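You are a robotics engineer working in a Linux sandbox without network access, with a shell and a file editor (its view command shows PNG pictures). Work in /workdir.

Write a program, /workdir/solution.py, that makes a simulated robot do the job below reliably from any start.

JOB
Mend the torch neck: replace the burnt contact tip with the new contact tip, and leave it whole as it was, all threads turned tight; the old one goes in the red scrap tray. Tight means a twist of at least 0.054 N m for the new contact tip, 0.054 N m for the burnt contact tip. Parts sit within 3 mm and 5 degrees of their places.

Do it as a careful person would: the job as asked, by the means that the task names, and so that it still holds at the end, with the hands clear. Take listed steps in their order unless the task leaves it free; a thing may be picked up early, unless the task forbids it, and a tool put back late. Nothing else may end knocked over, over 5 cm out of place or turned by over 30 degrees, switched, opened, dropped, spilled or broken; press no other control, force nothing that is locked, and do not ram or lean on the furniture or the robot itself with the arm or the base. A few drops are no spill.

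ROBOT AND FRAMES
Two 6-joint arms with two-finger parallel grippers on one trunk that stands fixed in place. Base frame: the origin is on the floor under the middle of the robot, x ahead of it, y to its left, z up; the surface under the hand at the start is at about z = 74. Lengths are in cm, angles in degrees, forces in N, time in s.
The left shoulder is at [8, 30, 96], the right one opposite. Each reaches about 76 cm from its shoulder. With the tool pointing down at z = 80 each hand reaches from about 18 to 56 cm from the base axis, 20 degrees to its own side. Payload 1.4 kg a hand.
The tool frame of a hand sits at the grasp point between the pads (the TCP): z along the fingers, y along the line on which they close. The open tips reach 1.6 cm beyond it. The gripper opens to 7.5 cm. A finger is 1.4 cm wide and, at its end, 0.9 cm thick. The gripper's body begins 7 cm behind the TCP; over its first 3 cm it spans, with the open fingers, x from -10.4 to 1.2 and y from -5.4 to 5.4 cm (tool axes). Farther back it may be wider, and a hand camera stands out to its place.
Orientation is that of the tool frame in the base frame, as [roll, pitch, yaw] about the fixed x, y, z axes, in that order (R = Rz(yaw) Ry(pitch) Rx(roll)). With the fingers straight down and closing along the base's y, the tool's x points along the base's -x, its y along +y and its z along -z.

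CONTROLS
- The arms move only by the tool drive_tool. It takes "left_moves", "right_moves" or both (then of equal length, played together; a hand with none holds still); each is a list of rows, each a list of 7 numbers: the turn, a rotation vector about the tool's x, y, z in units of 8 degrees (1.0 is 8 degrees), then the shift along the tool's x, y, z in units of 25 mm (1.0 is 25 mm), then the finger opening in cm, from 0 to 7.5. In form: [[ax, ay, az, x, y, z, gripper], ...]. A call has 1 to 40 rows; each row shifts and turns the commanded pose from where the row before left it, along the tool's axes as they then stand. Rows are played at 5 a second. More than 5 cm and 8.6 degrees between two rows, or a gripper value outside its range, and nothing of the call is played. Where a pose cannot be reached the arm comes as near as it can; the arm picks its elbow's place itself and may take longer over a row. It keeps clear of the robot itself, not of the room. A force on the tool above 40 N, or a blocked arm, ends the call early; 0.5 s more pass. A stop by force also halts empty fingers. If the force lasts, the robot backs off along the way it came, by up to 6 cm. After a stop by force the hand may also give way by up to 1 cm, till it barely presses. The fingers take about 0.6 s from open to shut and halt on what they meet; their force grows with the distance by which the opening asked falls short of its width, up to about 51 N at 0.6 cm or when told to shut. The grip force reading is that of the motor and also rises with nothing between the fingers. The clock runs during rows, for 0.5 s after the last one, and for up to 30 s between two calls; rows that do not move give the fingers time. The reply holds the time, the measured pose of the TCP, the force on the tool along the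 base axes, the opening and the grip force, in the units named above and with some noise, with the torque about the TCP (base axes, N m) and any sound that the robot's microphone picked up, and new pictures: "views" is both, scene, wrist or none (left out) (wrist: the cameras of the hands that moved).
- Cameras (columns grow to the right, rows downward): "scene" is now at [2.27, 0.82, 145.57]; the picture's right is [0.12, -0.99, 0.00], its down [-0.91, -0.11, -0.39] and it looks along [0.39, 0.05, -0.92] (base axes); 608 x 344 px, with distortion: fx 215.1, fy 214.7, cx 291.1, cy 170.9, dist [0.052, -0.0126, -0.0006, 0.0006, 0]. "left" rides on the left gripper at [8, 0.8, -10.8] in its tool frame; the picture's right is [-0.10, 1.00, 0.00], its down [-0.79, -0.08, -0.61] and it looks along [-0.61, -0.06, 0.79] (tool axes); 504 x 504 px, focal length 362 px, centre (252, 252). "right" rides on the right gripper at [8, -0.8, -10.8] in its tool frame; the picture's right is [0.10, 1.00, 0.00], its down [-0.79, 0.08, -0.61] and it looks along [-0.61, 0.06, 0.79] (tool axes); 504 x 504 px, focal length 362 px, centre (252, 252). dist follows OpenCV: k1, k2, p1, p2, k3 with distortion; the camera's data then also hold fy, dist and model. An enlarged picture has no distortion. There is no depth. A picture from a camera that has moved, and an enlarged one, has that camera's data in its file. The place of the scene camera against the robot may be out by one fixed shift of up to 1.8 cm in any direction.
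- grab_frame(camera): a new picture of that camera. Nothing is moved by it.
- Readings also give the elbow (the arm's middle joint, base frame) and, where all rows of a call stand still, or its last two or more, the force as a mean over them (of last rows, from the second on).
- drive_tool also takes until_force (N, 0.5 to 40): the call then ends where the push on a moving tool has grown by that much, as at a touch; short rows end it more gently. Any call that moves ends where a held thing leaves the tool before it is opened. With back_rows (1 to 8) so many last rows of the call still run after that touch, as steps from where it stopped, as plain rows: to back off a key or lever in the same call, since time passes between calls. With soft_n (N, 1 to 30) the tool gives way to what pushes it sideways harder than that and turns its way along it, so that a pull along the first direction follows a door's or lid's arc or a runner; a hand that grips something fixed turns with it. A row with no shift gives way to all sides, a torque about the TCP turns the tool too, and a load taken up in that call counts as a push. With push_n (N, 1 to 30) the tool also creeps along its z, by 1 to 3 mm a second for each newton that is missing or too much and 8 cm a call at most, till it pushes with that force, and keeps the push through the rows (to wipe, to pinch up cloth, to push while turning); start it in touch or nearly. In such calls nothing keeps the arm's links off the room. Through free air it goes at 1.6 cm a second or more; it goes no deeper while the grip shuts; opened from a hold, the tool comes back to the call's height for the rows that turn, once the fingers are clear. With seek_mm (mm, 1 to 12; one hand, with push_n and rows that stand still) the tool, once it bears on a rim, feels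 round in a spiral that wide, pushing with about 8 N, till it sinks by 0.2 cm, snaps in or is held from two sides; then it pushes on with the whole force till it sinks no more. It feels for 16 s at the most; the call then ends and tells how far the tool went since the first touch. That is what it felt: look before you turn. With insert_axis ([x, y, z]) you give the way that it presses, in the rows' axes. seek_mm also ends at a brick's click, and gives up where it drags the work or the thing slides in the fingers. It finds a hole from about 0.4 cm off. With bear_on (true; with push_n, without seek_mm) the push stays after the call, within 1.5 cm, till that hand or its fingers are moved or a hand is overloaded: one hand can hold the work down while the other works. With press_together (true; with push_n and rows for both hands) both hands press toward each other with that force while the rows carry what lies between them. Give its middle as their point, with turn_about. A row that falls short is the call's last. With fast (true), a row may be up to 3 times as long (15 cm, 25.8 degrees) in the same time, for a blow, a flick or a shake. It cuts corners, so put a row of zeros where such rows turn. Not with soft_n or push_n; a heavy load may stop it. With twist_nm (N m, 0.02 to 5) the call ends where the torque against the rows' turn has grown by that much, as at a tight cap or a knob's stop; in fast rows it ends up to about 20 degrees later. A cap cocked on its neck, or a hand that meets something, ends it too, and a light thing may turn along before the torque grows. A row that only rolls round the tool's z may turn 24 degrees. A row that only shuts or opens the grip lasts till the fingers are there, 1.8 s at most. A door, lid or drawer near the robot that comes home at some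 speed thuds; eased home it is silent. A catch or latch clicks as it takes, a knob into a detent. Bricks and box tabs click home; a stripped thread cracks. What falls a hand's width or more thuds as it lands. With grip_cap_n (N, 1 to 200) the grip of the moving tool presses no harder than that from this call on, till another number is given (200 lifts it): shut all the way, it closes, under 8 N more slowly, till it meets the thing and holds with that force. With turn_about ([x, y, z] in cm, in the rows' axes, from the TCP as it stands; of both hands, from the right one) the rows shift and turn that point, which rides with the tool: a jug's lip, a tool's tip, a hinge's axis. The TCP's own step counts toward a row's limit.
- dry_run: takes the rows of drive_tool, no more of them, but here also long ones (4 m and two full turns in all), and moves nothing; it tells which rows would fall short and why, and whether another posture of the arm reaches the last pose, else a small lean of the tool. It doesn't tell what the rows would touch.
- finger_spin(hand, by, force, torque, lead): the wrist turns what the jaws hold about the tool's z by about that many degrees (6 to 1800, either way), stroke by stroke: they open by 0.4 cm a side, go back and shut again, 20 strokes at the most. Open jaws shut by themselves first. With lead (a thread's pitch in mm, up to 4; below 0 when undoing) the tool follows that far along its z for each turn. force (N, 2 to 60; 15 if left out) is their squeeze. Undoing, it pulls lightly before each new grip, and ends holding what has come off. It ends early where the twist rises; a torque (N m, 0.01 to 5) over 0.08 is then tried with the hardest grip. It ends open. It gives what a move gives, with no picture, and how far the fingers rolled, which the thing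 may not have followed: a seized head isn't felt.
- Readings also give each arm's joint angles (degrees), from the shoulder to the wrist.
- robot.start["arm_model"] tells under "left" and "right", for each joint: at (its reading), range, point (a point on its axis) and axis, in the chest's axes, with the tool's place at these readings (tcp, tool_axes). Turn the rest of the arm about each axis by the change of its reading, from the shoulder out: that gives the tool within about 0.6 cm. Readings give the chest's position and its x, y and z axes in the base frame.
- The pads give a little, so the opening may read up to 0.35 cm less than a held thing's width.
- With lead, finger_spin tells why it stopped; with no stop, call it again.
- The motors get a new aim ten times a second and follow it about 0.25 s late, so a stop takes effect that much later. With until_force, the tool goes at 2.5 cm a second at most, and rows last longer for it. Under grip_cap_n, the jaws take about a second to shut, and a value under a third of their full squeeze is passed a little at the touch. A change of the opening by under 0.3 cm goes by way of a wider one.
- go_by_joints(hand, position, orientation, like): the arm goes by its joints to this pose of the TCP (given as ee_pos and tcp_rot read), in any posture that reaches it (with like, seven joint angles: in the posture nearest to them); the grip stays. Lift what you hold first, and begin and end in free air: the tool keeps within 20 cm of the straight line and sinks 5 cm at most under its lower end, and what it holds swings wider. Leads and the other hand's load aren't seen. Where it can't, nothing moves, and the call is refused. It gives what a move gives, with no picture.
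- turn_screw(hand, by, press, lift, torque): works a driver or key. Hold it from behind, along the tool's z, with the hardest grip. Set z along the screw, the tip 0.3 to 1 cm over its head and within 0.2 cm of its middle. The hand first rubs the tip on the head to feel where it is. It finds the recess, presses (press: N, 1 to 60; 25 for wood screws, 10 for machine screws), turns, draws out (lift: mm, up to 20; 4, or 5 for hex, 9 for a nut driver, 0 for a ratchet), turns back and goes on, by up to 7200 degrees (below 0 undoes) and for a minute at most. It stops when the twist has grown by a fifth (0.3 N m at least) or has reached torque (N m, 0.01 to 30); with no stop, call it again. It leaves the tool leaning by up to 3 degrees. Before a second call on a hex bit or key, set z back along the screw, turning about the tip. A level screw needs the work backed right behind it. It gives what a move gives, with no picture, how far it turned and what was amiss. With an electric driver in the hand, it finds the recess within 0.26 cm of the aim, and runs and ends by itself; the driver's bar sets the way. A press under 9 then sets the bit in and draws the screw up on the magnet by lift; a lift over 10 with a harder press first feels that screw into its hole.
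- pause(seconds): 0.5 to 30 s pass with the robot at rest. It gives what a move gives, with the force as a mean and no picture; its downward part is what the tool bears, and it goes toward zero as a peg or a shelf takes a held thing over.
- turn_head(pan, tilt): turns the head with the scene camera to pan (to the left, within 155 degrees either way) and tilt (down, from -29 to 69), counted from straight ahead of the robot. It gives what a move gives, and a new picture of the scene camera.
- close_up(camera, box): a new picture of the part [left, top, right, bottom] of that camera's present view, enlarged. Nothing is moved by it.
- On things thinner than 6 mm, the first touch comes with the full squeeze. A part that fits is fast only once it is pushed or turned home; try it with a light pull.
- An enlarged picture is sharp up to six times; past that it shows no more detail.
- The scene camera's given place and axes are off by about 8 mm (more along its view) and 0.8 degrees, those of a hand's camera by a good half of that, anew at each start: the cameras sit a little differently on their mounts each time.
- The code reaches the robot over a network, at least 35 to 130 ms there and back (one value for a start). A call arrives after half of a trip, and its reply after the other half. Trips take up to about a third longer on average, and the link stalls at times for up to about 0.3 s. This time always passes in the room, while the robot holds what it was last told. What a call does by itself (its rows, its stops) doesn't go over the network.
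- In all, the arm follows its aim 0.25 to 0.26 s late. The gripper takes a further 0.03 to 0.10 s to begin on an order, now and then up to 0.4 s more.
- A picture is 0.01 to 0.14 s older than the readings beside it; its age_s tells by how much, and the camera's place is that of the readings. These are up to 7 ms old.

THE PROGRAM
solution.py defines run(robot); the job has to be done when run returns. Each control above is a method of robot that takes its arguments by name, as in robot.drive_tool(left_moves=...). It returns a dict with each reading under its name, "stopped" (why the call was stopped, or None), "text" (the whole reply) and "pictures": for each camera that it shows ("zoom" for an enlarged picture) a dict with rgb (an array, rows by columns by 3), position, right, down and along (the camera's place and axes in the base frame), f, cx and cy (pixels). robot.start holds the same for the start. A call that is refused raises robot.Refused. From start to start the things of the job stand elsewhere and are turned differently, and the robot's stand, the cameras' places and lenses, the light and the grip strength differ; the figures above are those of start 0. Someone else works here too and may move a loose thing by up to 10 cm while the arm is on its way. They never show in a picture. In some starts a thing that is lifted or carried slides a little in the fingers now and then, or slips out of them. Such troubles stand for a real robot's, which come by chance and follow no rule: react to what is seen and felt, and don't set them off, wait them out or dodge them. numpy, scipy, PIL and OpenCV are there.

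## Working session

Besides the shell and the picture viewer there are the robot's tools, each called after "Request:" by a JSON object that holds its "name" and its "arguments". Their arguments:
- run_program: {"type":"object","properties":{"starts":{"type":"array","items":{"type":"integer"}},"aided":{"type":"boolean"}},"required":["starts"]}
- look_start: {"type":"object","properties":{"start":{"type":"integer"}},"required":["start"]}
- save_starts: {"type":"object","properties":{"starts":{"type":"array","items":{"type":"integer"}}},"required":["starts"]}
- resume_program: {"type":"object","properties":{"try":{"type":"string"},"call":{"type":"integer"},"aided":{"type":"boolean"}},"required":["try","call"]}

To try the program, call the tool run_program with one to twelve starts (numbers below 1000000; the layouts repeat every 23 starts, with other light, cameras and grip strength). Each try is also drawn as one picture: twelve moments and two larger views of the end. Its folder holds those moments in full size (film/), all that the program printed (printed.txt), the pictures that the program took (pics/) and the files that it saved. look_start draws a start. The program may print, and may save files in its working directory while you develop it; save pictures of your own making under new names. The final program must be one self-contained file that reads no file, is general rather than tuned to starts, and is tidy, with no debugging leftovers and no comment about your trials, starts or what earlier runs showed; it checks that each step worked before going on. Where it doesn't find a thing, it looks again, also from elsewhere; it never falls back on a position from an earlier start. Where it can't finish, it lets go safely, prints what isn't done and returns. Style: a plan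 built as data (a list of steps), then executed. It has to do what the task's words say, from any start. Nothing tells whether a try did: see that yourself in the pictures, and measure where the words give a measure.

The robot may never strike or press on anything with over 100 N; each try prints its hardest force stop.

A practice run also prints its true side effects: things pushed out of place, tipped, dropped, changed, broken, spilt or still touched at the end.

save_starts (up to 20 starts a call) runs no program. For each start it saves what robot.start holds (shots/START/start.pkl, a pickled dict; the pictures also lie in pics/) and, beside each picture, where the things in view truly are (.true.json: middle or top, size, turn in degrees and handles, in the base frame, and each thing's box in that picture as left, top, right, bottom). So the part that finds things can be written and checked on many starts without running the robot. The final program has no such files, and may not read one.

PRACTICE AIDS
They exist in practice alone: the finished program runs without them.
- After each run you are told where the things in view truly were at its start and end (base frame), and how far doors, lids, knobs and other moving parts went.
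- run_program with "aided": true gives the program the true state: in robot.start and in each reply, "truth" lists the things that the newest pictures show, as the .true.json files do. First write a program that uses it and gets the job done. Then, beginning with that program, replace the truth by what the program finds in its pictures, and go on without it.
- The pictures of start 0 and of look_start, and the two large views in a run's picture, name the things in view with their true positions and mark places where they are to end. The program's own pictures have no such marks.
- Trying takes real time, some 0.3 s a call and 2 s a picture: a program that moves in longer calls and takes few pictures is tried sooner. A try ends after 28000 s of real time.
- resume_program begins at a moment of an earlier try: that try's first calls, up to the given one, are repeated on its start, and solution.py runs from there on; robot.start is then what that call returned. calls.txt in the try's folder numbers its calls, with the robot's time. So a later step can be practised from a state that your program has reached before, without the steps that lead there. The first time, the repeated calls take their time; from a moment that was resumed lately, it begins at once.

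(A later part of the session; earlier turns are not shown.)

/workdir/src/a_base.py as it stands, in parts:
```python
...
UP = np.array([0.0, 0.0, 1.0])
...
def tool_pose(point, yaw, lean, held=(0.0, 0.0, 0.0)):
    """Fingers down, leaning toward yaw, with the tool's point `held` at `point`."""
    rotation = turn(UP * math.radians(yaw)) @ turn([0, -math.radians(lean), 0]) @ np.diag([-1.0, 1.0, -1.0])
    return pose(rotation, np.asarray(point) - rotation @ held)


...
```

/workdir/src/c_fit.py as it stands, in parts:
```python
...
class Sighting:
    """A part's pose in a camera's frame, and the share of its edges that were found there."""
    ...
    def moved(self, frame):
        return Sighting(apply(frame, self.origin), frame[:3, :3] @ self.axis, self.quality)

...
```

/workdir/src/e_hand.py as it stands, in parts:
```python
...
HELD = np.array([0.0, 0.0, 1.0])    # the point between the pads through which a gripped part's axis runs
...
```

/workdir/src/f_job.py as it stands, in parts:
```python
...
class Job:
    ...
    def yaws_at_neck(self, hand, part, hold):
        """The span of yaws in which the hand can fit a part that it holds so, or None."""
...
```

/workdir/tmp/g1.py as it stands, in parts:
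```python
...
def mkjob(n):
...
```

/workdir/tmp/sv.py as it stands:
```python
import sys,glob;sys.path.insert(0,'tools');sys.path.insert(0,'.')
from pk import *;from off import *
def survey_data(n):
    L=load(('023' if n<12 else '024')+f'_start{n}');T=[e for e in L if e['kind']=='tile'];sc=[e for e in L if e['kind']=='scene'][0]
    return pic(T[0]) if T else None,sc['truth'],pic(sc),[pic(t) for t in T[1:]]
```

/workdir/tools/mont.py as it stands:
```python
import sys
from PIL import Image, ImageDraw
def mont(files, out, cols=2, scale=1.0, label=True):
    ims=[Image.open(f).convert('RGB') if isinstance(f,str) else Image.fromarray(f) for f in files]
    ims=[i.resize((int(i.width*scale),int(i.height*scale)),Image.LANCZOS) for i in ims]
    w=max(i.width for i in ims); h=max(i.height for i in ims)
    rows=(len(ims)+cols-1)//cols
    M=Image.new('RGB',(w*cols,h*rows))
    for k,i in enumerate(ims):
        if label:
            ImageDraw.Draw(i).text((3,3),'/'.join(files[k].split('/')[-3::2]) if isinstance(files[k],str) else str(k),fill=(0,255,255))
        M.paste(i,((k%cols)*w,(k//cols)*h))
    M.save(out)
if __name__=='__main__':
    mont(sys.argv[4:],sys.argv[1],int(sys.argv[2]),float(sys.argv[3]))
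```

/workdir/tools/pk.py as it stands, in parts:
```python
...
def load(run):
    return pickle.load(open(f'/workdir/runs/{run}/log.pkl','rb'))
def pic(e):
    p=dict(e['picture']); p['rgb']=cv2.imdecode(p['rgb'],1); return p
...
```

```bash
cd /workdir; grep -vE "settle|pull|fingertip|calibrate|stroke " runs/034_start15/log.txt | awk '/HOOK dropped/{f=1} f' | cut -c1-200 | head -120
```

```text
HOOK dropped new tip 10 14 [ 40.76 -17.96  90.79]
#222 t446 TROUBLE what=the new tip slipped out of the fingers
#232 t462 overview
#232 t462 tray tray=[31.75  4.   90.  ] score=0.7578495144844055
#232 t462 survey name=nozzle likely=[(array([ 30.77, -17.27,  75.24]), array([0.31, 0.95, 0.  ]), np.float64(0.9))]
#232 t462 survey name=new tip likely=[(array([ 43.78, -21.08,  74.59]), array([-0.98, -0.21,  0.  ]), np.float64(0.78))]
#232 t462 STEP name=start the new tip in its thread
#233 t462 overview
#233 t462 tray tray=[31.75  4.   90.  ] score=0.7553251385688782
#233 t462 survey name=nozzle likely=[(array([ 30.77, -17.26,  75.24]), array([0.31, 0.95, 0.  ]), np.float64(0.9))]
#233 t462 survey name=new tip likely=[(array([ 43.78, -21.08,  74.59]), array([-0.98, -0.21,  0.  ]), np.float64(0.78))]
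#233 t462 TROUBLE what=there is no way to grip the new tip where it is
#236 t468 overview
#236 t468 tray tray=[31.75  4.   90.  ] score=0.7568601369857788
#236 t468 survey name=nozzle likely=[(array([ 30.77, -17.27,  75.24]), array([0.31, 0.95, 0.  ]), np.float64(0.9))]
#236 t468 survey name=new tip likely=[(array([ 43.78, -21.08,  74.59]), array([-0.98, -0.21,  0.  ]), np.float64(0.78))]
#236 t468 STEP name=make room to grip a cramped part
#239 t474 sight TIP q0.45 s0.83 room [ 43.23 -21.23  74.58] [-56.3  -8.9] tool [-11.16   0.05   8.36] [56.9  3.7]
#239 t474 sight TIP q0.92 s0.82 room [ 39.38 -21.84  74.93] [56.6  8.8] tool [-7.27  0.31  8.05] [-57.1  -3.9]
#239 t474 drag name=new tip hand=right middle=[ 41.75 -21.47  74.83] shift=[-3.06  2.57  0.  ] opening=4.9 z=[ 0.38  0.52 -0.77] y=[-0.8  0.6  0. ] axis=[ 0.99  0.15 -0.04]
#246   TRUE new contact tip [51.3, -15.6, 74.6] tilt 90 yaw -160.0
#246 !! drive_tool stopped in row 2 (right hand): the held thing left the tool; the commanded pose is now the measured one ['stopped in row 2 (right hand): the held thing left the tool; the commanded 
#246 t496 TROUBLE what=the right arm stopped: stopped in row 2 (right hand): the held thing left the tool; the commanded pose is now the measured one
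#247   TRUE new contact tip [51.8, -15.4, 74.6] tilt 90 yaw -161.0
#253 t507 overview
#253 t507 tray tray=[31.75  4.   90.  ] score=0.7582152485847473
#253 t507 survey name=nozzle likely=[(array([ 30.77, -17.27,  75.24]), array([0.31, 0.95, 0.  ]), np.float64(0.9)), (array([ 55.67, -20.83,  74.  ]), array([0., 0., 1.]), np.float64(0.49))]
#253 t507 survey name=new tip likely=[(array([ 56.38, -21.11,  74.  ]), array([0., 0., 1.]), np.float64(0.61))]
#253 t507 STEP name=start the new tip in its thread
#254 t507 overview
#254 t507 tray tray=[31.75  4.   90.  ] score=0.7588331699371338
#254 t507 survey name=nozzle likely=[(array([ 30.77, -17.27,  75.24]), array([0.31, 0.95, 0.  ]), np.float64(0.9))]
#254 t507 survey name=new tip likely=[]
#257 t514 sight TIP q0.55 s0.69 room [ 47.92 -15.32  74.72] [ 18.2 -54.3] tool [-16.51   4.65   8.57] [ -5.5 -57. ]
#257 t514 sight TIP q0.93 s0.68 room [ 49.2  -19.09  74.69] [-17.8  54.5] tool [-16.91   0.69   8.58] [ 5.1 57.1]
#257 t514 TROUBLE what=there is no way to grip the new tip where it is
#261 t522 overview
#261 t522 tray tray=[31.75  4.   90.  ] score=0.7577242851257324
#261 t522 survey name=nozzle likely=[(array([ 30.77, -17.26,  75.24]), array([0.31, 0.95, 0.  ]), np.float64(0.9)), (array([ 55.67, -20.83,  74.  ]), array([0., 0., 1.]), np.float64(0.49))]
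#261 t522 survey name=new tip likely=[(array([ 56.38, -21.11,  74.  ]), array([0., 0., 1.]), np.float64(0.61))]
#261 t522 STEP name=make room to grip a cramped part
#264 t528 sight TIP q0.80 s0.89 room [ 49.41 -19.11  74.72] [-17.1  54.7] tool [-1.71  3.28 10.63] [ 7.8 56.7]
#264 t528 drag name=new tip hand=right middle=[ 48.69 -16.82  74.66] shift=[  2.26 -12.8    0.  ] opening=2.7 z=[ 0.  0. -1.] y=[0.96 0.29 0.  ] axis=[-0.3   0.95 -0.03]
#273   TRUE new contact tip [53.9, -27.8, 74.7] tilt 88 yaw -161.0
#275   TRUE new contact tip [53.9, -27.8, 74.6] tilt 90 yaw -162.0
#276 t563 STEP name=start the new tip in its thread
#278 t569 overview
#278 t569 tray tray=[31.75  4.   90.  ] score=0.7578207850456238
#278 t569 survey name=nozzle likely=[(array([ 30.77, -17.27,  75.24]), array([0.31, 0.95, 0.  ]), np.float64(0.9))]
#278 t569 survey name=new tip likely=[(array([ 50.29, -27.38,  74.59]), array([ 0.31, -0.95,  0.  ]), np.float64(0.74))]
#281 t576 sight TIP q0.90 s0.88 room [ 51.34 -31.53  74.62] [-15.7  55.1] tool [-9.17 -1.73  8.74] [14.4 55.4]
#281 t576 grip name=new tip hand=right yaw=104 lean=-15 held=77 cost=7.32
#285 t585 sight TIP q0.79 s0.88 room [ 51.48 -31.31  74.64] [-17.3  54.6] tool [ 2.17 -0.2   9.29] [-55.5   1.6]
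#288 t589 sight TIP q0.83 s0.93 room [ 51.51 -31.15  74.74] [-17.6  54.5] tool [ 2.53 -0.13  4.89] [-55.8  -0.2]
#290 t592 sight TIP q0.82 s0.93 room [ 51.55 -31.18  74.84] [-17.5  54.4] tool [ 2.45 -0.04  1.67] [-56.2  -0.3]
#293   TRUE new contact tip [53.9, -27.9, 76.3] tilt 90 yaw -162.0
#294   TRUE new contact tip [53.5, -26.7, 81.3] tilt 90 yaw -162.0
#295 t601 sight TIP q0.73 s0.90 room [ 51.07 -30.13  81.38] [-17.7  54.4] tool [ 2.35 -0.02  1.83] [-56.1   0.2]
#296   TRUE new contact tip [44.4, -12.9, 91.3] tilt 3 yaw -152.0
#298 t610 sight TIP q0.81 s0.90 room [ 41.29 -14.13  89.05] [ 1.7 -2.3] tool [ 2.36 -0.01  1.92] [-55.5  -0.1]
#299 t610 sight HOLDER q0.84 s0.85 room [ 41.84 -14.36  84.23] [-0.2  0.2] tool [ 7.08 -0.74  2.8 ] [-55.9   2.1]
#300   TRUE new contact tip [44.9, -13.1, 90.1] tilt 1 yaw -152.0
#302   TRUE new contact tip [44.9, -13.0, 90.3] tilt 1 yaw -151.0
#303 t616 sight TIP q0.77 s0.89 room [ 41.86 -14.46  88.04] [-0.6 -0.4] tool [ 2.36 -0.01  1.92] [-55.5   0. ]
#304 t616 sight HOLDER q0.85 s0.95 room [ 41.86 -14.48  84.24] [-0.   0.3] tool [6.06 0.02 2.82] [-55.7  -0.5]
#307   TRUE new contact tip [44.5, -13.0, 90.2] tilt 1 yaw -151.0
#310   TRUE new contact tip [44.5, -12.9, 89.7] tilt 2 yaw -150.0
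#310 t625 peck aim=[-0.45  0.05  0.  ] foot=[-0.47  0.3  -0.06] rim=-0.25 force=[ 0.2 -0.9  2.8]
#311 t625 sight TIP q0.82 s0.89 room [ 41.39 -14.15  87.39] [-0.5 -1.7] tool [2.35 0.   1.94] [-55.5  -0.2]
#312 t625 sight HOLDER q0.86 s0.95 room [ 41.81 -14.34  84.19] [0.  0.3] tool [ 5.5  -0.4   2.49] [-55.9  -0.6]
#312 t625 off seen=[-0.42  0.19 -0.  ] along=[0.04 0.98 0.2 ]
#314   TRUE new contact tip [44.6, -12.9, 90.4] tilt 3 yaw -150.0
#316   TRUE new contact tip [45.2, -13.3, 90.7] tilt 2 yaw -152.0
#317   TRUE new contact tip [45.0, -13.3, 90.0] tilt 0 yaw -152.0
#318   TRUE new contact tip [44.7, -13.3, 89.9] tilt 2 yaw -152.0
#319   TRUE new contact tip [44.8, -13.4, 90.2] tilt 1 yaw -151.0
#320   TRUE new contact tip [45.1, -13.3, 90.3] tilt 1 yaw -152.0
#323   TRUE new contact tip [45.0, -13.3, 89.7] tilt 1 yaw -154.0
#323 t642 peck aim=[-0.01 -0.17  0.  ] foot=[-0.   -0.   -0.06] rim=-0.05 force=[ 0.3 -0.4  3. ]
#324 t642 sight TIP q0.79 s0.89 room [ 41.85 -14.5   87.41] [-0.3 -0.4] tool [2.32 0.01 1.9 ] [-55.5  -0.3]
#325 t642 sight HOLDER q0.74 s0.94 room [ 41.78 -14.35  84.22] [-0.1  0.5] tool [5.38 0.12 2.8 ] [-55.8  -0.5]
#325 t642 off seen=[ 0.07 -0.17 -0.01] along=[0.06 0.98 0.19]
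#327   TRUE new contact tip [45.1, -13.2, 90.4] tilt 2 yaw -153.0
#331   TRUE new contact tip [44.9, -13.2, 89.7] tilt 2 yaw -154.0
#331 t652 peck aim=[-0.09 -0.1   0.  ] foot=[-0.07  0.05 -0.05] rim=-0.02 force=[ 0.  -0.2  1.7]
#332 t652 sight TIP q0.80 s0.89 room [ 41.79 -14.42  87.39] [ 0.7 -1.3] tool [2.32 0.01 1.9 ] [-55.6  -0.4]
#333 t652 sight HOLDER q0.82 s0.94 room [ 41.78 -14.32  84.2 ] [0.1 0.3] tool [5.41 0.   2.72] [-55.9   0.3]
#333 t652 off seen=[ 0.   -0.11 -0.01] along=[0.07 0.98 0.2 ]
#335   TRUE new contact tip [45.0, -13.2, 90.4] tilt 2 yaw -154.0
#337   TRUE new contact tip [44.8, -13.3, 90.1] tilt 1 yaw -153.0
#338   TRUE new contact tip [45.1, -13.3, 90.2] tilt 2 yaw -153.0
#341   TRUE new contact tip [44.9, -13.0, 89.4] tilt 0 yaw -152.0
#341 t664 peck aim=[-0.1  -0.12  0.  ] foot=[-0.02  0.1  -0.34] rim=-0.02 force=[-0.6  0.6  1.1]
#343 t671 turned foot=[0.13 0.05 2.74] force=[0.4 1.2 2. ]
#349 t678 sight TIP q0.86 s0.88 room [ 41.68 -14.06  87.17] [ 0.1 -0.3] tool [ 1.87 -0.22  5.73] [-56.2  -0. ]
#350 t678 sight HOLDER q0.74 s0.95 room [ 41.64 -14.01  84.31] [ 0.2 -0.5] tool [ 4.69 -0.21  6.24] [-56.2  -0.1]
#350 t678 height name=new tip height=2.9070660762019687 plain=[-0.04  0.3   2.77]
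#350 t678 STEP name=screw the new tip tight
#354 t689 sight HOLDER q0.74 s0.72 room [ 41.67 -14.24  84.47] [-0.   0.2] tool [ 2.8  -0.08  9.47] [-15.8   0.1]
#355 t693 strokes lean=15 low=-59.87082826831865 high=60.12917173168135
#372   TRUE new contact tip [44.9, -13.0, 89.2] tilt 0 yaw 92.0
#407   TRUE new contact tip [44.9, -13.0, 89.0] tilt 0 yaw -141.0
#446 t939 sight TIP q0.86 s0.91 room [ 41.69 -14.33  86.76] [0.  1.1] tool [0.78 0.11 2.8 ] [-16.4   0.1]
#447 t939 sight HOLDER q0.72 s0.77 room [ 41.7  -14.28  84.43] [-0.   0.4] tool [1.35 0.11 5.06] [-15.7   0.1]
#447 t939 height name=new tip height=2.2859131094663043 plain=[-0.03  0.03  2.36]
#450 t946 STEP name=push the nozzle back on
#452 t950 overview
#452 t950 tray tray=[31.75  4.   90.  ] score=0.7573721408843994
#452 t950 survey name=nozzle likely=[(array([ 30.77, -17.26,  75.24]), array([0.31, 0.95, 0.  ]), np.float64(0.9))]
#452 t950 grip name=nozzle hand=right yaw=43 lean=0 held=90 cost=3.37
#456 t959 sight NOZZLE q0.84 s0.87 room [ 30.34 -16.98  75.27] [20.4 53.5] tool [2.28 0.12 8.51] [-57.2  -2.7]
#459 t963 sight NOZZLE q0.83 s0.91 room [ 30.29 -16.76  75.25] [20.2 53.6] tool [ 2.04 -0.02  4.23] [-57.3   0.2]
#461 t966 sight NOZZLE q0.85 s0.88 room [ 30.31 -16.71  75.24] [20.2 53.6] tool [ 2.24 -0.12  0.64] [-57.3   0.3]
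#464 t970 sight NOZZLE q0.83 s0.90 room [ 30.32 -16.72  75.24] [20.2 53.6] tool [2.6  0.13 1.02] [-57.3   0.3]
#467   TRUE gas nozzle [34.8, -12.3, 77.2] tilt 90 yaw -20.0
#468   TRUE gas nozzle [34.8, -12.3, 82.2] tilt 90 yaw -20.0
#469 t979 sight NOZZLE q0.80 s0.84 room [ 30.51 -16.73  82.16] [19.6 53.9] tool [ 2.55 -0.05  1.08] [-57.3   1. ]
#470   TRUE gas nozzle [45.0, -13.3, 96.6] tilt 2 yaw -134.0
#471   TRUE gas nozzle [44.7, -13.6, 95.2] tilt 2 yaw -134.0
#473 t992 sight NOZZLE q0.79 s0.85 room [ 41.42 -14.65  91.44] [1.5 1.1] tool [ 2.56 -0.04  1.11] [-57.3   0.7]
```

```bash
cd /workdir; cat tools/pk.py; cat tmp/rj.py; cat tmp/g1.py | head -60
```

```text
import pickle, sys, cv2, numpy as np
sys.path.insert(0,'/workdir/tools')
from mont import mont
def load(run):
    return pickle.load(open(f'/workdir/runs/{run}/log.pkl','rb'))
def pic(e):
    p=dict(e['picture']); p['rgb']=cv2.imdecode(p['rgb'],1); return p
if __name__=='__main__':
    L=load(sys.argv[1]); calls=set(map(int,sys.argv[4:]))
    mont([pic(e)['rgb'] for e in L if 'picture' in e and e['call'] in calls],'/workdir/tmp/m.png',int(sys.argv[2]),float(sys.argv[3]))
# rebuild a Job from a log at a call
import sys;sys.path[:0]=['/workdir/tools','/workdir']
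from pk import *;from off import *
import solution
from solution import *
def rebuild(run,call):
    n=int(run.split('start')[1]);L=[e for e in load(run) if e['call']<=call]
    J=Job(fake(n%23));B=J.bench
    ov=[pic(e) for e in L if e['kind']=='overview']
    B.find_neck(ov[0]);B.find_leaflet(ov[-1]);B.find_tray(ov[-1]);J.picture=ov[-1]
    J.dark_at_first=cv2.dilate(sooty(ov[0]),np.ones((3,3),np.uint8))
    last=[e for e in L if e['kind']=='call'][-1]['reply']
    for h in J.hands:
        s=[e for e in L if e['kind']=='sight' and e['side']==h.side]
        if s: h.errors=s[-1]['errors'];h.calibrated=True;h.eye=lambda errors=None,E=s[-1]['eye']:E
        h.read(last)
    s=[e for e in L if e['kind']=='sight'][-1]
    J.hand=[h for h in J.hands if h.side==s['side']][0]
    return J,B,L,Sighting(*s['found']).moved(s['eye'])
import sys;sys.path.insert(0,'/workdir/tmp')
from sv import *
from solution import *
import time
TIPS={3:(62.4,7.8),5:(31,-12)}
def mkjob(n):
    J=Job(fake(n));B=J.bench;T=things(n)
    B.neck=np.r_[T['gas nozzle']['centre'][:2],84.4];B.fixture=flat_pose(B.neck,T['gas nozzle']['yaw']+180)
    B.tray=flat_pose(T['red scrap tray']['centre'],T['red scrap tray']['yaw'])
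    L=T.get('leaflet',dict(centre=[75.2,1,0],yaw=-84));y=L['yaw']+90
    R=turn(UP*math.radians(y))@turn([0,-math.radians(54),0]);B.leaflet=pose(R,np.r_[L['centre'][:2],74]-9.65*heading(y)+R@[2.8,-8.7,0])
    tip=np.r_[T['new contact tip']['centre'][:2] if 'new contact tip' in T else TIPS[n],74]
    B.new.place=Sighting(tip,UP)
    others=[B.tray[:3,3],tip]
    J.hand=min(J.hands,key=lambda hand:max(hand.reach(B.neck)+12,*map(hand.reach,others)));J.hand.calibrated=True
    return J,B
if __name__=='__main__':
  for n in range(23):
    J,B=mkjob(n);t0=time.time();h=J.hand
    B.nozzle.place=Sighting(B.neck,UP);J.choose_grip(B.nozzle);g0=LOG[-1];B.nozzle.place=None
    t1=time.time()
    hh,yaw,lean=J.choose_grip(B.new);g=LOG[-1];t2=time.time()
    hold=B.new.place.moved(np.linalg.inv(grip_pose(B.new,yaw,lean)));y=np.array(J.yaws_at_neck(hh,B.new,hold))-hh.bearing(B.neck)
    room=min(hh.room(backed(grip_pose(B.new,yaw,lean),b),3.4,[B.new]) for b in (0,2,4,6,8))
    h.part=B.burnt;h.hold=Sighting(HELD+1.5*np.array([.26,0,.966]),-np.array([.26,0,.966]));h.opening=1.1
    w=h.way_down(B.tray[:3,3]+.4*UP,[15,22,30,38,45,52],8)
    print(n,h.side,'noz',g0['yaw'],g0['lean'],'tip',g['hand'],g['yaw'],g['lean'],g['cost'],'room %.1f'%room,y.round(),'tray',w and (round(w[0]-h.bearing(B.tray[:3,3])),w[1]),'%.1f %.1f'%(t1-t0,t2-t1))
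```

```bash
cd /workdir; grep -vE "settle|pull|fingertip|calibrate|stroke |TRUE|survey|overview|tray tray" runs/034_start15/log.txt | awk '/^#473/{f=1} f' | cut -c1-200 | head -40; python3 - <<'E'
import sys;sys.path.insert(0,'tools')
from pk import *
L=load('034_start15')
print([(e['call'],e['kind'],e.get('shape')) for e in L if 'picture' in e and 473<=e['call']<490])
E
```

```text
#473 t992 sight NOZZLE q0.79 s0.85 room [ 41.42 -14.65  91.44] [1.5 1.1] tool [ 2.56 -0.04  1.11] [-57.3   0.7]
#474 t992 sight HOLDER q0.00 s-1.00 room [ 41.72 -14.36  84.4 ] [ 0. -0.] tool [9.59 0.47 1.34] [-57.3  -0.9]
#474 t992 TROUBLE what=the tip's holder is not to be seen
#479 t1000 STEP name=push the nozzle back on
#480 t1000 sight NOZZLE q0.78 s0.87 room [ 41.36 -14.71  93.43] [2.1 1.6] tool [ 2.56 -0.04  1.11] [-57.3   0.7]
#483 t1003 sight NOZZLE q0.79 s0.85 room [ 41.44 -14.7   91.45] [1.7 1.8] tool [ 2.56 -0.04  1.1 ] [-57.3   0.7]
#484 t1003 sight HOLDER q0.00 s-1.00 room [ 41.72 -14.36  84.4 ] [ 0. -0.] tool [9.59 0.59 1.28] [-57.3  -1.6]
#484 t1003 TROUBLE what=the tip's holder is not to be seen
#489 t1011 STEP name=push the nozzle back on
#490 t1011 sight NOZZLE q0.77 s0.86 room [ 41.39 -14.76  93.57] [1.8 1.8] tool [ 2.56 -0.04  1.11] [-57.3   0.7]
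#493 t1015 sight NOZZLE q0.78 s0.85 room [ 41.44 -14.68  91.45] [1.5 1.4] tool [ 2.56 -0.04  1.11] [-57.3   0.7]
#494 t1015 sight HOLDER q0.00 s-1.00 room [ 41.72 -14.36  84.4 ] [-0. -0.] tool [9.6  0.54 1.29] [-57.3  -1.3]
#494 t1015 TROUBLE what=the tip's holder is not to be seen
#499 t1023 STEP name=push the nozzle back on
#500 t1023 sight NOZZLE q0.76 s0.87 room [ 41.38 -14.74  93.36] [2.2 2.2] tool [ 2.56 -0.04  1.11] [-57.3   0.6]
#503 t1026 sight NOZZLE q0.77 s0.85 room [ 41.5  -14.62  91.49] [1.1 1. ] tool [ 2.56 -0.04  1.11] [-57.3   0.6]
#504 t1026 sight HOLDER q0.00 s-1.00 room [ 41.72 -14.36  84.4 ] [0. 0.] tool [9.65 0.4  1.25] [-57.3  -0.8]
#504 t1026 TROUBLE what=the tip's holder is not to be seen
#509 t1034 STEP name=push the nozzle back on
#510 t1034 sight NOZZLE q0.77 s0.86 room [ 41.42 -14.69  93.59] [1.3 1.3] tool [ 2.56 -0.04  1.11] [-57.3   0.6]
#513 t1038 sight NOZZLE q0.77 s0.86 room [ 41.72 -14.42  91.81] [0.9 1. ] tool [ 2.56 -0.04  1.11] [-57.3   0.6]
#514 t1038 sight HOLDER q0.00 s-1.00 room [ 41.72 -14.36  84.4 ] [-0. -0.] tool [9.97 0.11 1.13] [-57.3  -0.7]
#514 t1038 TROUBLE what=the tip's holder is not to be seen
#519 t1046 STEP name=push the nozzle back on
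#520 t1046 sight NOZZLE q0.77 s0.87 room [ 41.65 -14.48  93.37] [1.4 1.5] tool [ 2.56 -0.04  1.11] [-57.3   0.6]
#523 t1050 sight NOZZLE q0.78 s0.85 room [ 41.49 -14.65  91.5 ] [1.5 1.5] tool [ 2.56 -0.04  1.11] [-57.3   0.6]
#524 t1050 sight HOLDER q0.00 s-1.00 room [ 41.72 -14.36  84.4 ] [ 0. -0.] tool [9.65 0.51 1.26] [-57.3  -1.5]
#524 t1050 TROUBLE what=the tip's holder is not to be seen
#529 t1057 STEP name=push the nozzle back on
#530 t1057 sight NOZZLE q0.77 s0.86 room [ 41.47 -14.66  93.48] [1.7 1.7] tool [ 2.56 -0.03  1.11] [-57.3   0.6]
#533 t1061 sight NOZZLE q0.77 s0.85 room [ 41.45 -14.65  91.5 ] [1.3 1.4] tool [ 2.56 -0.03  1.11] [-57.3   0.6]
#534 t1061 sight HOLDER q0.00 s-1.00 room [ 41.72 -14.36  84.4 ] [0. 0.] tool [9.65 0.5  1.27] [-57.3  -1.3]
#534 t1061 TROUBLE what=the tip's holder is not to be seen
#539 t1069 STEP name=push the nozzle back on
#540 t1069 sight NOZZLE q0.77 s0.86 room [ 41.4  -14.71  93.55] [1.6 1.7] tool [ 2.56 -0.03  1.11] [-57.3   0.5]
#543 t1073 sight NOZZLE q0.78 s0.85 room [ 41.48 -14.63  91.55] [1.2 1.2] tool [ 2.56 -0.03  1.11] [-57.3   0.5]
#544 t1073 sight HOLDER q0.00 s-1.00 room [ 41.72 -14.36  84.4 ] [0. 0.] tool [9.7  0.45 1.26] [-57.3  -1.1]
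#544 t1073 TROUBLE what=the tip's holder is not to be seen
#549 t1081 STEP name=push the nozzle back on
#550 t1081 sight NOZZLE q0.77 s0.87 room [ 41.5  -14.61  93.5 ] [1.6 1.6] tool [ 2.56 -0.03  1.11] [-57.3   0.5]
[(473, 'sight', 'NOZZLE'), (474, 'sight', 'HOLDER'), (480, 'sight', 'NOZZLE'), (483, 'sight', 'NOZZLE'), (484, 'sight', 'HOLDER')]
```

```bash
cd /workdir; grep -vE "settle|pull|fingertip|calibrate|stroke |overview|tray tray|sight " runs/034_start7/log.txt | awk '/HOOK dropped/{f=1} f' | cut -c1-190 | head -70
```

```text
HOOK dropped new tip 12 12 [39.17 -3.98 92.97]
#221 t455 TROUBLE what=the new tip slipped out of the fingers
#231 t473 survey name=nozzle likely=[(array([32.56, -8.19, 74.  ]), array([0., 0., 1.]), np.float64(0.87))]
#231 t473 survey name=new tip likely=[(array([44.84, -7.33, 74.59]), array([0.74, 0.67, 0.  ]), np.float64(0.76)), (array([31.66, -7.65, 74.59]), array([ 0.91, -0.41,  0.  ]), np.float64(0.5
#231 t473 STEP name=start the new tip in its thread
#232 t473 survey name=nozzle likely=[(array([32.56, -8.19, 74.  ]), array([0., 0., 1.]), np.float64(0.87))]
#232 t473 survey name=new tip likely=[(array([44.84, -7.33, 74.59]), array([0.74, 0.67, 0.  ]), np.float64(0.77)), (array([31.66, -7.65, 74.59]), array([ 0.91, -0.41,  0.  ]), np.float64(0.5
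#232 t473 TROUBLE what=there is no way to grip the new tip where it is
#235 t479 survey name=nozzle likely=[(array([32.56, -8.18, 74.  ]), array([0., 0., 1.]), np.float64(0.88))]
#235 t479 survey name=new tip likely=[(array([44.84, -7.33, 74.59]), array([0.74, 0.67, 0.  ]), np.float64(0.77)), (array([31.66, -7.65, 74.59]), array([ 0.91, -0.41,  0.  ]), np.float64(0.5
#235 t479 STEP name=make room to grip a cramped part
#238 t486 drag name=new tip hand=right middle=[46.43 -6.24 74.72] shift=[ 1.22 -6.89  0.  ] opening=3.3 z=[ 0.  0. -1.] y=[-0.87  0.5   0.  ] axis=[ 0.74  0.67 -0.01]
#246   TRUE new contact tip [47.2, -6.0, 74.6] tilt 91 yaw 152.0
#247   TRUE new contact tip [48.3, -12.6, 74.6] tilt 91 yaw 153.0
#250 t524 STEP name=start the new tip in its thread
#252 t529 survey name=nozzle likely=[(array([32.56, -8.18, 74.  ]), array([0., 0., 1.]), np.float64(0.88))]
#252 t529 survey name=new tip likely=[(array([ 48.5 , -10.69,  74.59]), array([-0.5 , -0.87,  0.  ]), np.float64(0.81)), (array([31.66, -7.65, 74.59]), array([ 0.91, -0.41,  0.  ]), np.float
#255 t535 grip name=new tip fallback=right yaw=38 lean=15
#270   TRUE new contact tip [48.1, -12.7, 76.2] tilt 91 yaw 152.0
#271   TRUE new contact tip [47.6, -13.7, 81.3] tilt 90 yaw 152.0
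#272 t560 put_down point=[27.52 -0.59 74.  ] yaw=75 lean=16 bare=6.900000095367432
#273   TRUE new contact tip [28.1, -1.1, 78.1] tilt 89 yaw -142.0
#276   TRUE new contact tip [28.3, -1.2, 75.2] tilt 90 yaw -141.0
#277   TRUE new contact tip [28.2, -1.3, 74.6] tilt 90 yaw -141.0
#277 t574 down rest=[-0.2  -0.35  0.04] force=[0.6 0.5 7.7]
#280 t578 TROUBLE what=the new tip has to be gripped anew
#284 t587 survey name=nozzle likely=[(array([32.56, -8.19, 74.  ]), array([0., 0., 1.]), np.float64(0.88)), (array([27.28, -1.13, 74.  ]), array([0., 0., 1.]), np.float64(0.45))]
#284 t587 survey name=new tip likely=[(array([29.18, -2.8 , 74.59]), array([-0.59,  0.81,  0.  ]), np.float64(0.81)), (array([31.65, -7.65, 74.59]), array([ 0.91, -0.41,  0.  ]), np.float64(
#284 t587 STEP name=start the new tip in its thread
#285 t587 survey name=nozzle likely=[(array([32.56, -8.19, 74.  ]), array([0., 0., 1.]), np.float64(0.87)), (array([27.27, -1.12, 74.  ]), array([0., 0., 1.]), np.float64(0.44))]
#285 t587 survey name=new tip likely=[(array([29.17, -2.8 , 74.59]), array([-0.59,  0.81,  0.  ]), np.float64(0.81)), (array([31.66, -7.65, 74.59]), array([ 0.91, -0.41,  0.  ]), np.float64(
#285 t587 grip name=new tip fallback=right yaw=-107 lean=15
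#301   TRUE new contact tip [28.2, -1.3, 76.5] tilt 90 yaw -141.0
#302   TRUE new contact tip [27.5, -0.2, 81.3] tilt 90 yaw -141.0
#303 t619 put_down point=[44.61 -9.03 74.  ] yaw=-45 lean=16 bare=3.799999952316284
#304   TRUE new contact tip [45.3, -8.8, 78.4] tilt 90 yaw -106.0
#307   TRUE new contact tip [45.3, -9.0, 75.5] tilt 90 yaw -106.0
#308   TRUE new contact tip [45.1, -9.1, 74.6] tilt 90 yaw -106.0
#308 t633 down rest=[-0.51 -0.08 -0.22] force=[-0.7 -1.3  2.8]
#311 t638 TROUBLE what=the new tip has to be gripped anew
#318 t650 survey name=nozzle likely=[(array([32.56, -8.18, 74.  ]), array([0., 0., 1.]), np.float64(0.88))]
#318 t650 survey name=new tip likely=[(array([43.77, -8.81, 74.  ]), array([0., 0., 1.]), np.float64(0.82)), (array([31.66, -7.65, 74.59]), array([ 0.91, -0.41,  0.  ]), np.float64(0.57))]
#318 t650 STEP name=start the new tip in its thread
#319 t650 survey name=nozzle likely=[(array([32.56, -8.18, 74.  ]), array([0., 0., 1.]), np.float64(0.88))]
#319 t650 survey name=new tip likely=[(array([43.77, -8.81, 74.  ]), array([0., 0., 1.]), np.float64(0.82)), (array([31.66, -7.65, 74.59]), array([ 0.91, -0.41,  0.  ]), np.float64(0.57))]
#319 t650 grip name=new tip hand=right yaw=45 lean=45 held=45 cost=1.61
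#323 t663 ELSEWHERE name=new tip guess=[43.77 -8.81 74.  ] found=[ 46.38 -10.05  74.66]
#323 t663 grip name=new tip fallback=right yaw=-47 lean=15
#340   TRUE new contact tip [44.9, -9.3, 76.3] tilt 89 yaw -106.0
#341   TRUE new contact tip [43.6, -8.9, 81.1] tilt 90 yaw -106.0
#342 t692 put_down point=[27.52 -0.59 74.  ] yaw=75 lean=15 bare=6.900000095367432
#343   TRUE new contact tip [27.9, -0.6, 78.2] tilt 90 yaw 39.0
#346   TRUE new contact tip [28.0, -0.8, 75.2] tilt 89 yaw 38.0
#347   TRUE new contact tip [28.0, -0.8, 74.6] tilt 90 yaw 39.0
#347 t706 down rest=[-0.13 -0.28 -0.01] force=[-0.3 -0.7  6.7]
#350 t711 TROUBLE what=the new tip has to be gripped anew
#354 t720 survey name=nozzle likely=[(array([32.56, -8.18, 74.  ]), array([0., 0., 1.]), np.float64(0.88)), (array([ 58.46, -21.6 ,  74.  ]), array([0., 0., 1.]), np.float64(0.5)), (array([2
#354 t720 survey name=new tip likely=[(array([26.26,  0.93, 74.59]), array([ 0.67, -0.74,  0.  ]), np.float64(0.81)), (array([ 59.38, -21.95,  74.  ]), array([0., 0., 1.]), np.float64(0.62))
#354 t720 STEP name=start the new tip in its thread
#355 t720 survey name=nozzle likely=[(array([32.57, -8.19, 74.  ]), array([0., 0., 1.]), np.float64(0.88)), (array([26.94, -0.54, 74.  ]), array([0., 0., 1.]), np.float64(0.44))]
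#355 t720 survey name=new tip likely=[(array([28.83, -2.2 , 74.59]), array([-0.59,  0.81,  0.  ]), np.float64(0.81)), (array([31.67, -7.65, 74.59]), array([ 0.91, -0.41,  0.  ]), np.float64(
#355 t720 grip name=new tip fallback=right yaw=-108 lean=15
#359 t731 ELSEWHERE name=new tip guess=[28.83 -2.2  74.59] found=[25.84  0.88 75.  ]
#359 t731 grip name=new tip fallback=right yaw=75 lean=30
#374   TRUE new contact tip [28.0, -0.8, 76.6] tilt 90 yaw 39.0
#375   TRUE new contact tip [29.5, -2.7, 80.9] tilt 90 yaw 39.0
#376 t764 put_down point=[44.61 -9.03 74.  ] yaw=90 lean=30 bare=3.799999952316284
#377   TRUE new contact tip [45.3, -9.0, 78.3] tilt 90 yaw 28.0
#380   TRUE new contact tip [45.4, -9.0, 75.5] tilt 90 yaw 28.0
#381   TRUE new contact tip [45.1, -9.0, 74.6] tilt 90 yaw 28.0
```

```bash
cd /workdir/tmp; cat > h1.py <<'E'
from g1 import *
def hold_of(part,lean):
    T=tool_pose([0,0,0],0,lean,HELD)
    return Sighting(np.array([0,0,-part.grip]),UP).moved(np.linalg.inv(T))
for n in range(23):
    J,B=mkjob(n);out=[]
    for part in (B.new,B.nozzle):
      for h in J.hands:
        s=''
        for lean in (54,62,68,75,82,90,98,105):
            y=J.yaws_at_neck(h,part,hold_of(part,lean))
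            s+=' -- ' if y is None else '%3d '%round(y[1]-y[0])
        out.append(h.side[0]+('*' if h is J.hand else ' ')+s)
    print('%2d'%n,B.neck[:2].round(),'|'.join(out),flush=True)
E
time python3 h1.py
```

```text
Traceback (most recent call last):
  File "/workdir/tmp/h1.py", line 1, in <module>
    from g1 import *
  File "/workdir/tmp/g1.py", line 2, in <module>
    from sv import *
  File "/workdir/tmp/sv.py", line 2, in <module>
    from pk import *;from off import *
    ^^^^^^^^^^^^^^^^
ModuleNotFoundError: No module named 'pk'

real	0m0.062s
user	0m0.037s
sys	0m0.023s
```

```bash
cd /workdir/tmp; head -5 sv.py; head -8 mock.py; time PYTHONPATH=/workdir/tools:/workdir python3 h1.py
```

```text
import sys,glob;sys.path.insert(0,'tools');sys.path.insert(0,'.')
from pk import *;from off import *
def survey_data(n):
    L=load(('023' if n<12 else '024')+f'_start{n}');T=[e for e in L if e['kind']=='tile'];sc=[e for e in L if e['kind']=='scene'][0]
    return pic(T[0]) if T else None,sc['truth'],pic(sc),[pic(t) for t in T[1:]]
# a kinematic mock: ideal arms, the head picture of a logged run, and sightings made up from a little world model
import sys;sys.path[:0]=['/workdir/tmp','/workdir/tools','/workdir']
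from pk import *;from off import *
import solution as S, numpy as np, math
from scipy.spatial.transform import Rotation
run=sys.argv[1] if len(sys.argv)>1 else '032_start0';n=int(run.split('start')[1])%23
L=load(run);OV=[pic(e) for e in L if e['kind']=='overview']
class Mock:Traceback (most recent call last):
  File "/workdir/tmp/h1.py", line 1, in <module>
    from g1 import *
  File "/workdir/tmp/g1.py", line 2, in <module>
    from sv import *
  File "/workdir/tmp/sv.py", line 2, in <module>
    from pk import *;from off import *
    ^^^^^^^^^^^^^^^^
  File "/workdir/tools/pk.py", line 1, in <module>
    import pickle, sys, cv2, numpy as np
ModuleNotFoundError: No module named 'cv2'

real	0m0.101s
user	0m0.087s
sys	0m0.013s
```

```bash
cd /workdir; echo $PYTHONPATH; time python3 tmp/h1.py
```

```text
 0 [45. -8.] l 120 120 120 120  40  --  --  -- |r*120 120 120 120  80  --  --  -- |l   0   0   0   0   0   0  --  -- |r*  0   0   0   0   0   0  --  -- 
 1 [45. -3.] l 120 120 120 120  40  40  --  -- |r*120 120 120 120  80  --  --  -- |l   0   0   0   0   0  --  --  -- |r*  0   0   0   0   0   0  --  -- 
 2 [45.  7.] l*120 120 120 120  40  --  --  -- |r 120 120 120 120 100  80  --  -- |l*  0   0   0   0   0   0  --  -- |r   0   0   0   0   0   0  --  -- 
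 3 [45.  7.] l*120 120 120 120  40  --  --  -- |r 120 120 120 120 100  80  --  -- |l*  0   0   0   0   0  --  --  -- |r   0   0   0   0   0   0  --  -- 
 4 [48.  1.] l*120 120 120 120  40  40  --  -- |r 120 120 120 120 120 100  --  -- |l*  0   0   0   0   0   0  --  -- |r   0   0   0   0   0   0  --  -- 
 5 [45. -3.] l 120 120 120 120  40  40  --  -- |r*120 120 120 120  80  --  --  -- |l   0   0   0   0   0  --  --  -- |r*  0   0   0   0   0   0  --  -- 
 6 [ 45. -13.] l 100 120 120 120  60  40  --  -- |r*120 120 120 120  40  --  --  -- |l   0   0   0   0   0   0  --  -- |r*  0   0   0   0   0   0  --  -- 
 7 [40. -3.] l 120  80  80  80  --  --  --  -- |r*120  80  80  60  60  --  --  -- |l   0   0   0   0   0  --  --  -- |r*  0   0   0   0   0  --  --  -- 
 8 [40.  2.] l*120  80  80  60  --  --  --  -- |r 120  80  80  80  60  --  --  -- |l*  0   0   0   0   0  --  --  -- |r   0   0   0   0   0   0  --  -- 
 9 [45. -3.] l 120 120 120 120  40  40  --  -- |r*120 120 120 120  80  --  --  -- |l   0   0   0   0   0  --  --  -- |r*  0   0   0   0   0   0  --  -- 
10 [ 44. -13.] l 120 120 120 100  80  60  --  -- |r*120 120 120  60  40  --  --  -- |l   0   0   0   0   0   0  --  -- |r*  0   0   0   0   0  --  --  -- 
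11 [35.  7.] l* 80  80  40  --  --  --  --  -- |r  80  60  60  60  60  --  --  -- |l*  0   0   0  --  --  --  --  -- |r   0   0   0   0   0   0  --  -- 
12 [40. -3.] l 120  80  80  80  --  --  --  -- |r*120  80  80  60  60  --  --  -- |l   0   0   0   0   0  --  --  -- |r*  0   0   0   0   0  --  --  -- 
13 [40. -8.] l 120 100  80  80  --  --  --  -- |r*120  80  60  40  --  --  --  -- |l   0   0   0   0   0  --  --  -- |r*  0   0   0   0   0  --  --  -- 
14 [40.  2.] l*120  80  80  60  --  --  --  -- |r 120  80  80  80  60  --  --  -- |l*  0   0   0   0   0  --  --  -- |r   0   0   0   0   0   0  --  -- 
15 [ 45. -13.] l 100 120 120 120  60  40  --  -- |r*120 120 120 120  40  --  --  -- |l   0   0   0   0   0   0  --  -- |r*  0   0   0   0   0   0  --  -- 
16 [ 37. -13.] l 100  80  80  80  40  40  --  -- |r* 80  40  40  --  --  --  --  -- |l   0   0   0   0   0   0  --  -- |r*  0   0   0   0   0  --  --  -- 
17 [40.  7.] l*120  80  60  40  --  --  --  -- |r 120 100  80  80  80  40  --  -- |l*  0   0   0   0   0  --  --  -- |r   0   0   0   0   0   0  --  -- 
18 [45.  2.] l*120 120 120 120  40  --  --  -- |r 120 120 120 120 100  40  --  -- |l*  0   0   0   0   0   0  --  -- |r   0   0   0   0   0   0  --  -- 
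19 [40.  7.] l*120  80  60  40  --  --  --  -- |r 120 100  80  80  80  40  --  -- |l*  0   0   0   0   0  --  --  -- |r   0   0   0   0   0   0  --  -- 
20 [ 45. -13.] l 100 120 120 120  60  40  --  -- |r*120 120 120 120  40  --  --  -- |l   0   0   0   0   0   0  --  -- |r*  0   0   0   0   0   0  --  -- 
21 [ 44. -13.] l 120 120 120 100  80  60  --  -- |r*120 120 120  60  40  --  --  -- |l   0   0   0   0   0   0  --  -- |r*  0   0   0   0   0  --  --  -- 
22 [40. -3.] l 120  80  80  80  --  --  --  -- |r*120  80  80  60  60  --  --  -- |l   0   0   0   0   0  --  --  -- |r*  0   0   0   0   0  --  --  -- 
real	2m36.999s
user	2m35.976s
sys	0m0.189s
```

```bash
cd /workdir; for s in 11 14 18; do echo "=== $s"; grep -vE "settle|pull|fingertip|calibrate|stroke |overview|tray tray|sight " runs/034_start$s/log.txt | awk '/HOOK dropped/{f=1} f' | cut -c1-210 | head -28; done
```

```text
=== 11
HOOK dropped burnt tip 2 13 [34.45 10.3  92.16]
#184 t381 TROUBLE what=the burnt tip slipped out of the fingers
#194 t399 survey name=nozzle likely=[(array([25.04,  7.19, 74.  ]), array([0., 0., 1.]), np.float64(0.75))]
#194 t399 survey name=burnt tip likely=[(array([30.16, -6.28, 74.59]), array([0.91, 0.41, 0.  ]), np.float64(0.86)), (array([24.47,  4.35, 74.59]), array([-0.31,  0.95,  0.  ]), np.float64(0.59))]
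#194 t399 survey name=new tip likely=[(array([29.7 , -1.56, 74.  ]), array([0., 0., 1.]), np.float64(0.76)), (array([23.8 ,  6.78, 74.59]), array([0.95, 0.31, 0.  ]), np.float64(0.57))]
#194 t399 STEP name=put the burnt tip in the scrap tray
#195 t399 survey name=nozzle likely=[(array([25.04,  7.19, 74.  ]), array([0., 0., 1.]), np.float64(0.76))]
#195 t399 survey name=burnt tip likely=[(array([30.17, -6.28, 74.59]), array([0.91, 0.41, 0.  ]), np.float64(0.86)), (array([24.47,  4.34, 74.59]), array([-0.31,  0.95,  0.  ]), np.float64(0.57))]
#195 t399 survey name=new tip likely=[(array([29.72, -1.56, 74.  ]), array([0., 0., 1.]), np.float64(0.77)), (array([23.8 ,  6.78, 74.59]), array([0.95, 0.31, 0.  ]), np.float64(0.57))]
#195 t399 TROUBLE what=there is no way to grip the burnt tip where it is
#198 t405 survey name=nozzle likely=[(array([25.04,  7.19, 74.  ]), array([0., 0., 1.]), np.float64(0.76))]
#198 t405 survey name=burnt tip likely=[(array([30.17, -6.28, 74.59]), array([0.91, 0.41, 0.  ]), np.float64(0.86)), (array([24.84,  4.56, 74.59]), array([-0.5 ,  0.87,  0.  ]), np.float64(0.58))]
#198 t405 survey name=new tip likely=[(array([29.7 , -1.57, 74.  ]), array([0., 0., 1.]), np.float64(0.78)), (array([23.8 ,  6.78, 74.59]), array([0.95, 0.31, 0.  ]), np.float64(0.57))]
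#198 t405 STEP name=make room to grip a cramped part
#201 t414 drag name=burnt tip hand=left middle=[32.33 -5.35 74.7 ] shift=[-1.74 -9.85  0.  ] opening=3.0 z=[-0.25 -0.07 -0.97] y=[ 0.29 -0.96  0.  ] axis=[0.9  0.44 0.01]
#211   TRUE burnt contact tip [32.1, -4.3, 74.6] tilt 90 yaw -74.0
#212   TRUE burnt contact tip [30.7, -14.0, 74.8] tilt 90 yaw -73.0
#214   TRUE burnt contact tip [30.6, -13.8, 74.6] tilt 90 yaw -73.0
#215 t456 STEP name=put the burnt tip in the scrap tray
#217 t464 survey name=nozzle likely=[(array([25.04,  7.19, 74.  ]), array([0., 0., 1.]), np.float64(0.76))]
#217 t464 survey name=burnt tip likely=[(array([ 28.5 , -15.68,  74.59]), array([0.95, 0.31, 0.  ]), np.float64(0.88)), (array([24.49,  4.3 , 74.59]), array([-0.31,  0.95,  0.  ]), np.float64(0.56))]
#217 t464 survey name=new tip likely=[(array([29.72, -1.56, 74.  ]), array([0., 0., 1.]), np.float64(0.76)), (array([23.8 ,  6.78, 74.59]), array([0.95, 0.31, 0.  ]), np.float64(0.57))]
#222 t478 TROUBLE what=the left hand has no free way
#226 t493 survey name=nozzle likely=[(array([25.04,  7.19, 74.  ]), array([0., 0., 1.]), np.float64(0.75))]
#226 t493 survey name=burnt tip likely=[(array([ 32.34, -14.44,  74.59]), array([-0.95, -0.31,  0.  ]), np.float64(0.85)), (array([24.47,  4.32, 74.59]), array([-0.31,  0.95,  0.  ]), np.float64(0.58))]
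#226 t493 survey name=new tip likely=[(array([29.72, -1.56, 74.  ]), array([0., 0., 1.]), np.float64(0.77)), (array([23.8 ,  6.78, 74.59]), array([0.95, 0.31, 0.  ]), np.float64(0.57))]
#226 t493 STEP name=put the burnt tip in the scrap tray
#227 t493 survey name=nozzle likely=[(array([25.05,  7.19, 74.  ]), array([0., 0., 1.]), np.float64(0.75))]
=== 14
HOOK dropped burnt tip 2 14 [38.71  3.7  92.02]
#197 t397 TROUBLE what=the burnt tip slipped out of the fingers
#207 t415 survey name=nozzle likely=[(array([30.36, -6.84, 74.  ]), array([0., 0., 1.]), np.float64(0.88)), (array([ 61.37, -22.81,  74.  ]), array([0., 0., 1.]), np.float64(0.48))]
#207 t415 survey name=burnt tip likely=[(array([38.51,  8.93, 74.  ]), array([0., 0., 1.]), np.float64(0.77))]
#207 t415 survey name=new tip likely=[(array([38.67, -3.71, 74.  ]), array([0., 0., 1.]), np.float64(0.78)), (array([ 62.25, -23.17,  74.  ]), array([0., 0., 1.]), np.float64(0.61)), (array([29.29, -6.45, 74.59
#207 t415 STEP name=put the burnt tip in the scrap tray
#208 t415 survey name=nozzle likely=[(array([30.37, -6.84, 74.  ]), array([0., 0., 1.]), np.float64(0.88))]
#208 t415 survey name=burnt tip likely=[(array([38.51,  8.94, 74.  ]), array([0., 0., 1.]), np.float64(0.76))]
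#208 t415 survey name=new tip likely=[(array([38.67, -3.71, 74.  ]), array([0., 0., 1.]), np.float64(0.78)), (array([29.3 , -6.45, 74.59]), array([ 0.95, -0.31,  0.  ]), np.float64(0.59))]
#208 t415 TROUBLE what=there is no way to grip the burnt tip where it is
#211 t426 survey name=nozzle likely=[(array([30.37, -6.84, 74.  ]), array([0., 0., 1.]), np.float64(0.87))]
#211 t426 survey name=burnt tip likely=[(array([38.52,  8.93, 74.  ]), array([0., 0., 1.]), np.float64(0.78))]
#211 t426 survey name=new tip likely=[(array([38.67, -3.7 , 74.  ]), array([0., 0., 1.]), np.float64(0.78)), (array([29.3 , -6.45, 74.59]), array([ 0.95, -0.31,  0.  ]), np.float64(0.58))]
#211 t426 STEP name=make room to grip a cramped part
#232 t475 STEP name=put the burnt tip in the scrap tray
#234 t485 survey name=nozzle likely=[(array([30.36, -6.84, 74.  ]), array([0., 0., 1.]), np.float64(0.88))]
#234 t485 survey name=burnt tip likely=[(array([38.51,  8.94, 74.  ]), array([0., 0., 1.]), np.float64(0.77))]
#234 t485 survey name=new tip likely=[(array([38.67, -3.7 , 74.  ]), array([0., 0., 1.]), np.float64(0.78)), (array([29.29, -6.45, 74.59]), array([ 0.95, -0.31,  0.  ]), np.float64(0.58))]
#261 t546 TROUBLE what=the burnt tip is not to be seen
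#268 t560 survey name=nozzle likely=[(array([30.37, -6.83, 74.  ]), array([0., 0., 1.]), np.float64(0.86))]
#268 t560 survey name=burnt tip likely=[(array([38.53,  8.96, 74.  ]), array([0., 0., 1.]), np.float64(0.82))]
#268 t560 survey name=new tip likely=[(array([38.68, -3.71, 74.  ]), array([0., 0., 1.]), np.float64(0.78)), (array([29.3 , -6.44, 74.59]), array([ 0.95, -0.31,  0.  ]), np.float64(0.58))]
#268 t560 STEP name=make room to grip a cramped part
#290 t614 STEP name=put the burnt tip in the scrap tray
#292 t625 survey name=nozzle likely=[(array([30.36, -6.84, 74.  ]), array([0., 0., 1.]), np.float64(0.87))]
#292 t625 survey name=burnt tip likely=[(array([38.51,  8.94, 74.  ]), array([0., 0., 1.]), np.float64(0.77))]
#292 t625 survey name=new tip likely=[(array([38.68, -3.71, 74.  ]), array([0., 0., 1.]), np.float64(0.78)), (array([29.29, -6.45, 74.59]), array([ 0.95, -0.31,  0.  ]), np.float64(0.58))]
#311 t671 TROUBLE what=there is no way to grip the burnt tip where it is
=== 18
HOOK dropped nozzle 15 17 [43.04  2.61 96.08]
#386 t832 TROUBLE what=the nozzle slipped out of the fingers
#397 t851 survey name=nozzle likely=[]
#397 t851 STEP name=push the nozzle back on
#398 t851 survey name=nozzle likely=[]
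#412 t888 TROUBLE what=the nozzle is not to be seen
#420 t903 survey name=nozzle likely=[]
#420 t903 STEP name=make room to grip a cramped part
#420 t903 STEP name=push the nozzle back on
#421 t903 survey name=nozzle likely=[]
#435 t940 TROUBLE what=the nozzle is not to be seen
#443 t954 survey name=nozzle likely=[]
#443 t954 STEP name=make room to grip a cramped part
#443 t954 STEP name=push the nozzle back on
#444 t954 survey name=nozzle likely=[(array([ 61.14, -14.99,  74.  ]), array([0., 0., 1.]), np.float64(0.5))]
#459 t995 TROUBLE what=the nozzle is not to be seen
#467 t1009 survey name=nozzle likely=[]
#467 t1009 STEP name=make room to grip a cramped part
#467 t1009 STEP name=push the nozzle back on
#468 t1009 survey name=nozzle likely=[]
#482 t1047 TROUBLE what=the nozzle is not to be seen
#490 t1062 survey name=nozzle likely=[]
#490 t1062 STEP name=make room to grip a cramped part
#490 t1062 STEP name=push the nozzle back on
#491 t1062 survey name=nozzle likely=[]
#505 t1099 TROUBLE what=the nozzle is not to be seen
#513 t1114 survey name=nozzle likely=[]
#513 t1114 STEP name=make room to grip a cramped part
```

```bash
cd /workdir; ls runs/034_start18 runs/034_start18/film; python3 - <<'E'
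import sys;sys.path.insert(0,'tools')
from pk import *
out=[]
for r,c in (('034_start18',397),('034_start14',207),('034_start11',217)):
    L=load(r); out+=[pic(e)['rgb'] for e in L if e['kind']=='overview' and e['call']==c]
print([o.shape for o in out])
mont(out,'tmp/m.png',2,0.9)
E
```

```text
runs/034_start18:
calls.txt
film
film.png
log.pkl
log.txt
pics
printed.txt
solution.py

runs/034_start18/film:
00_0s.png
01_36s.png
02_88s.png
03_141s.png
04_198s.png
05_315s.png
06_444s.png
07_688s.png
08_809s.png
09_954s.png
10_1182s.png
11_1319s.png
[(346, 608, 3), (346, 608, 3), (346, 608, 3)]
```

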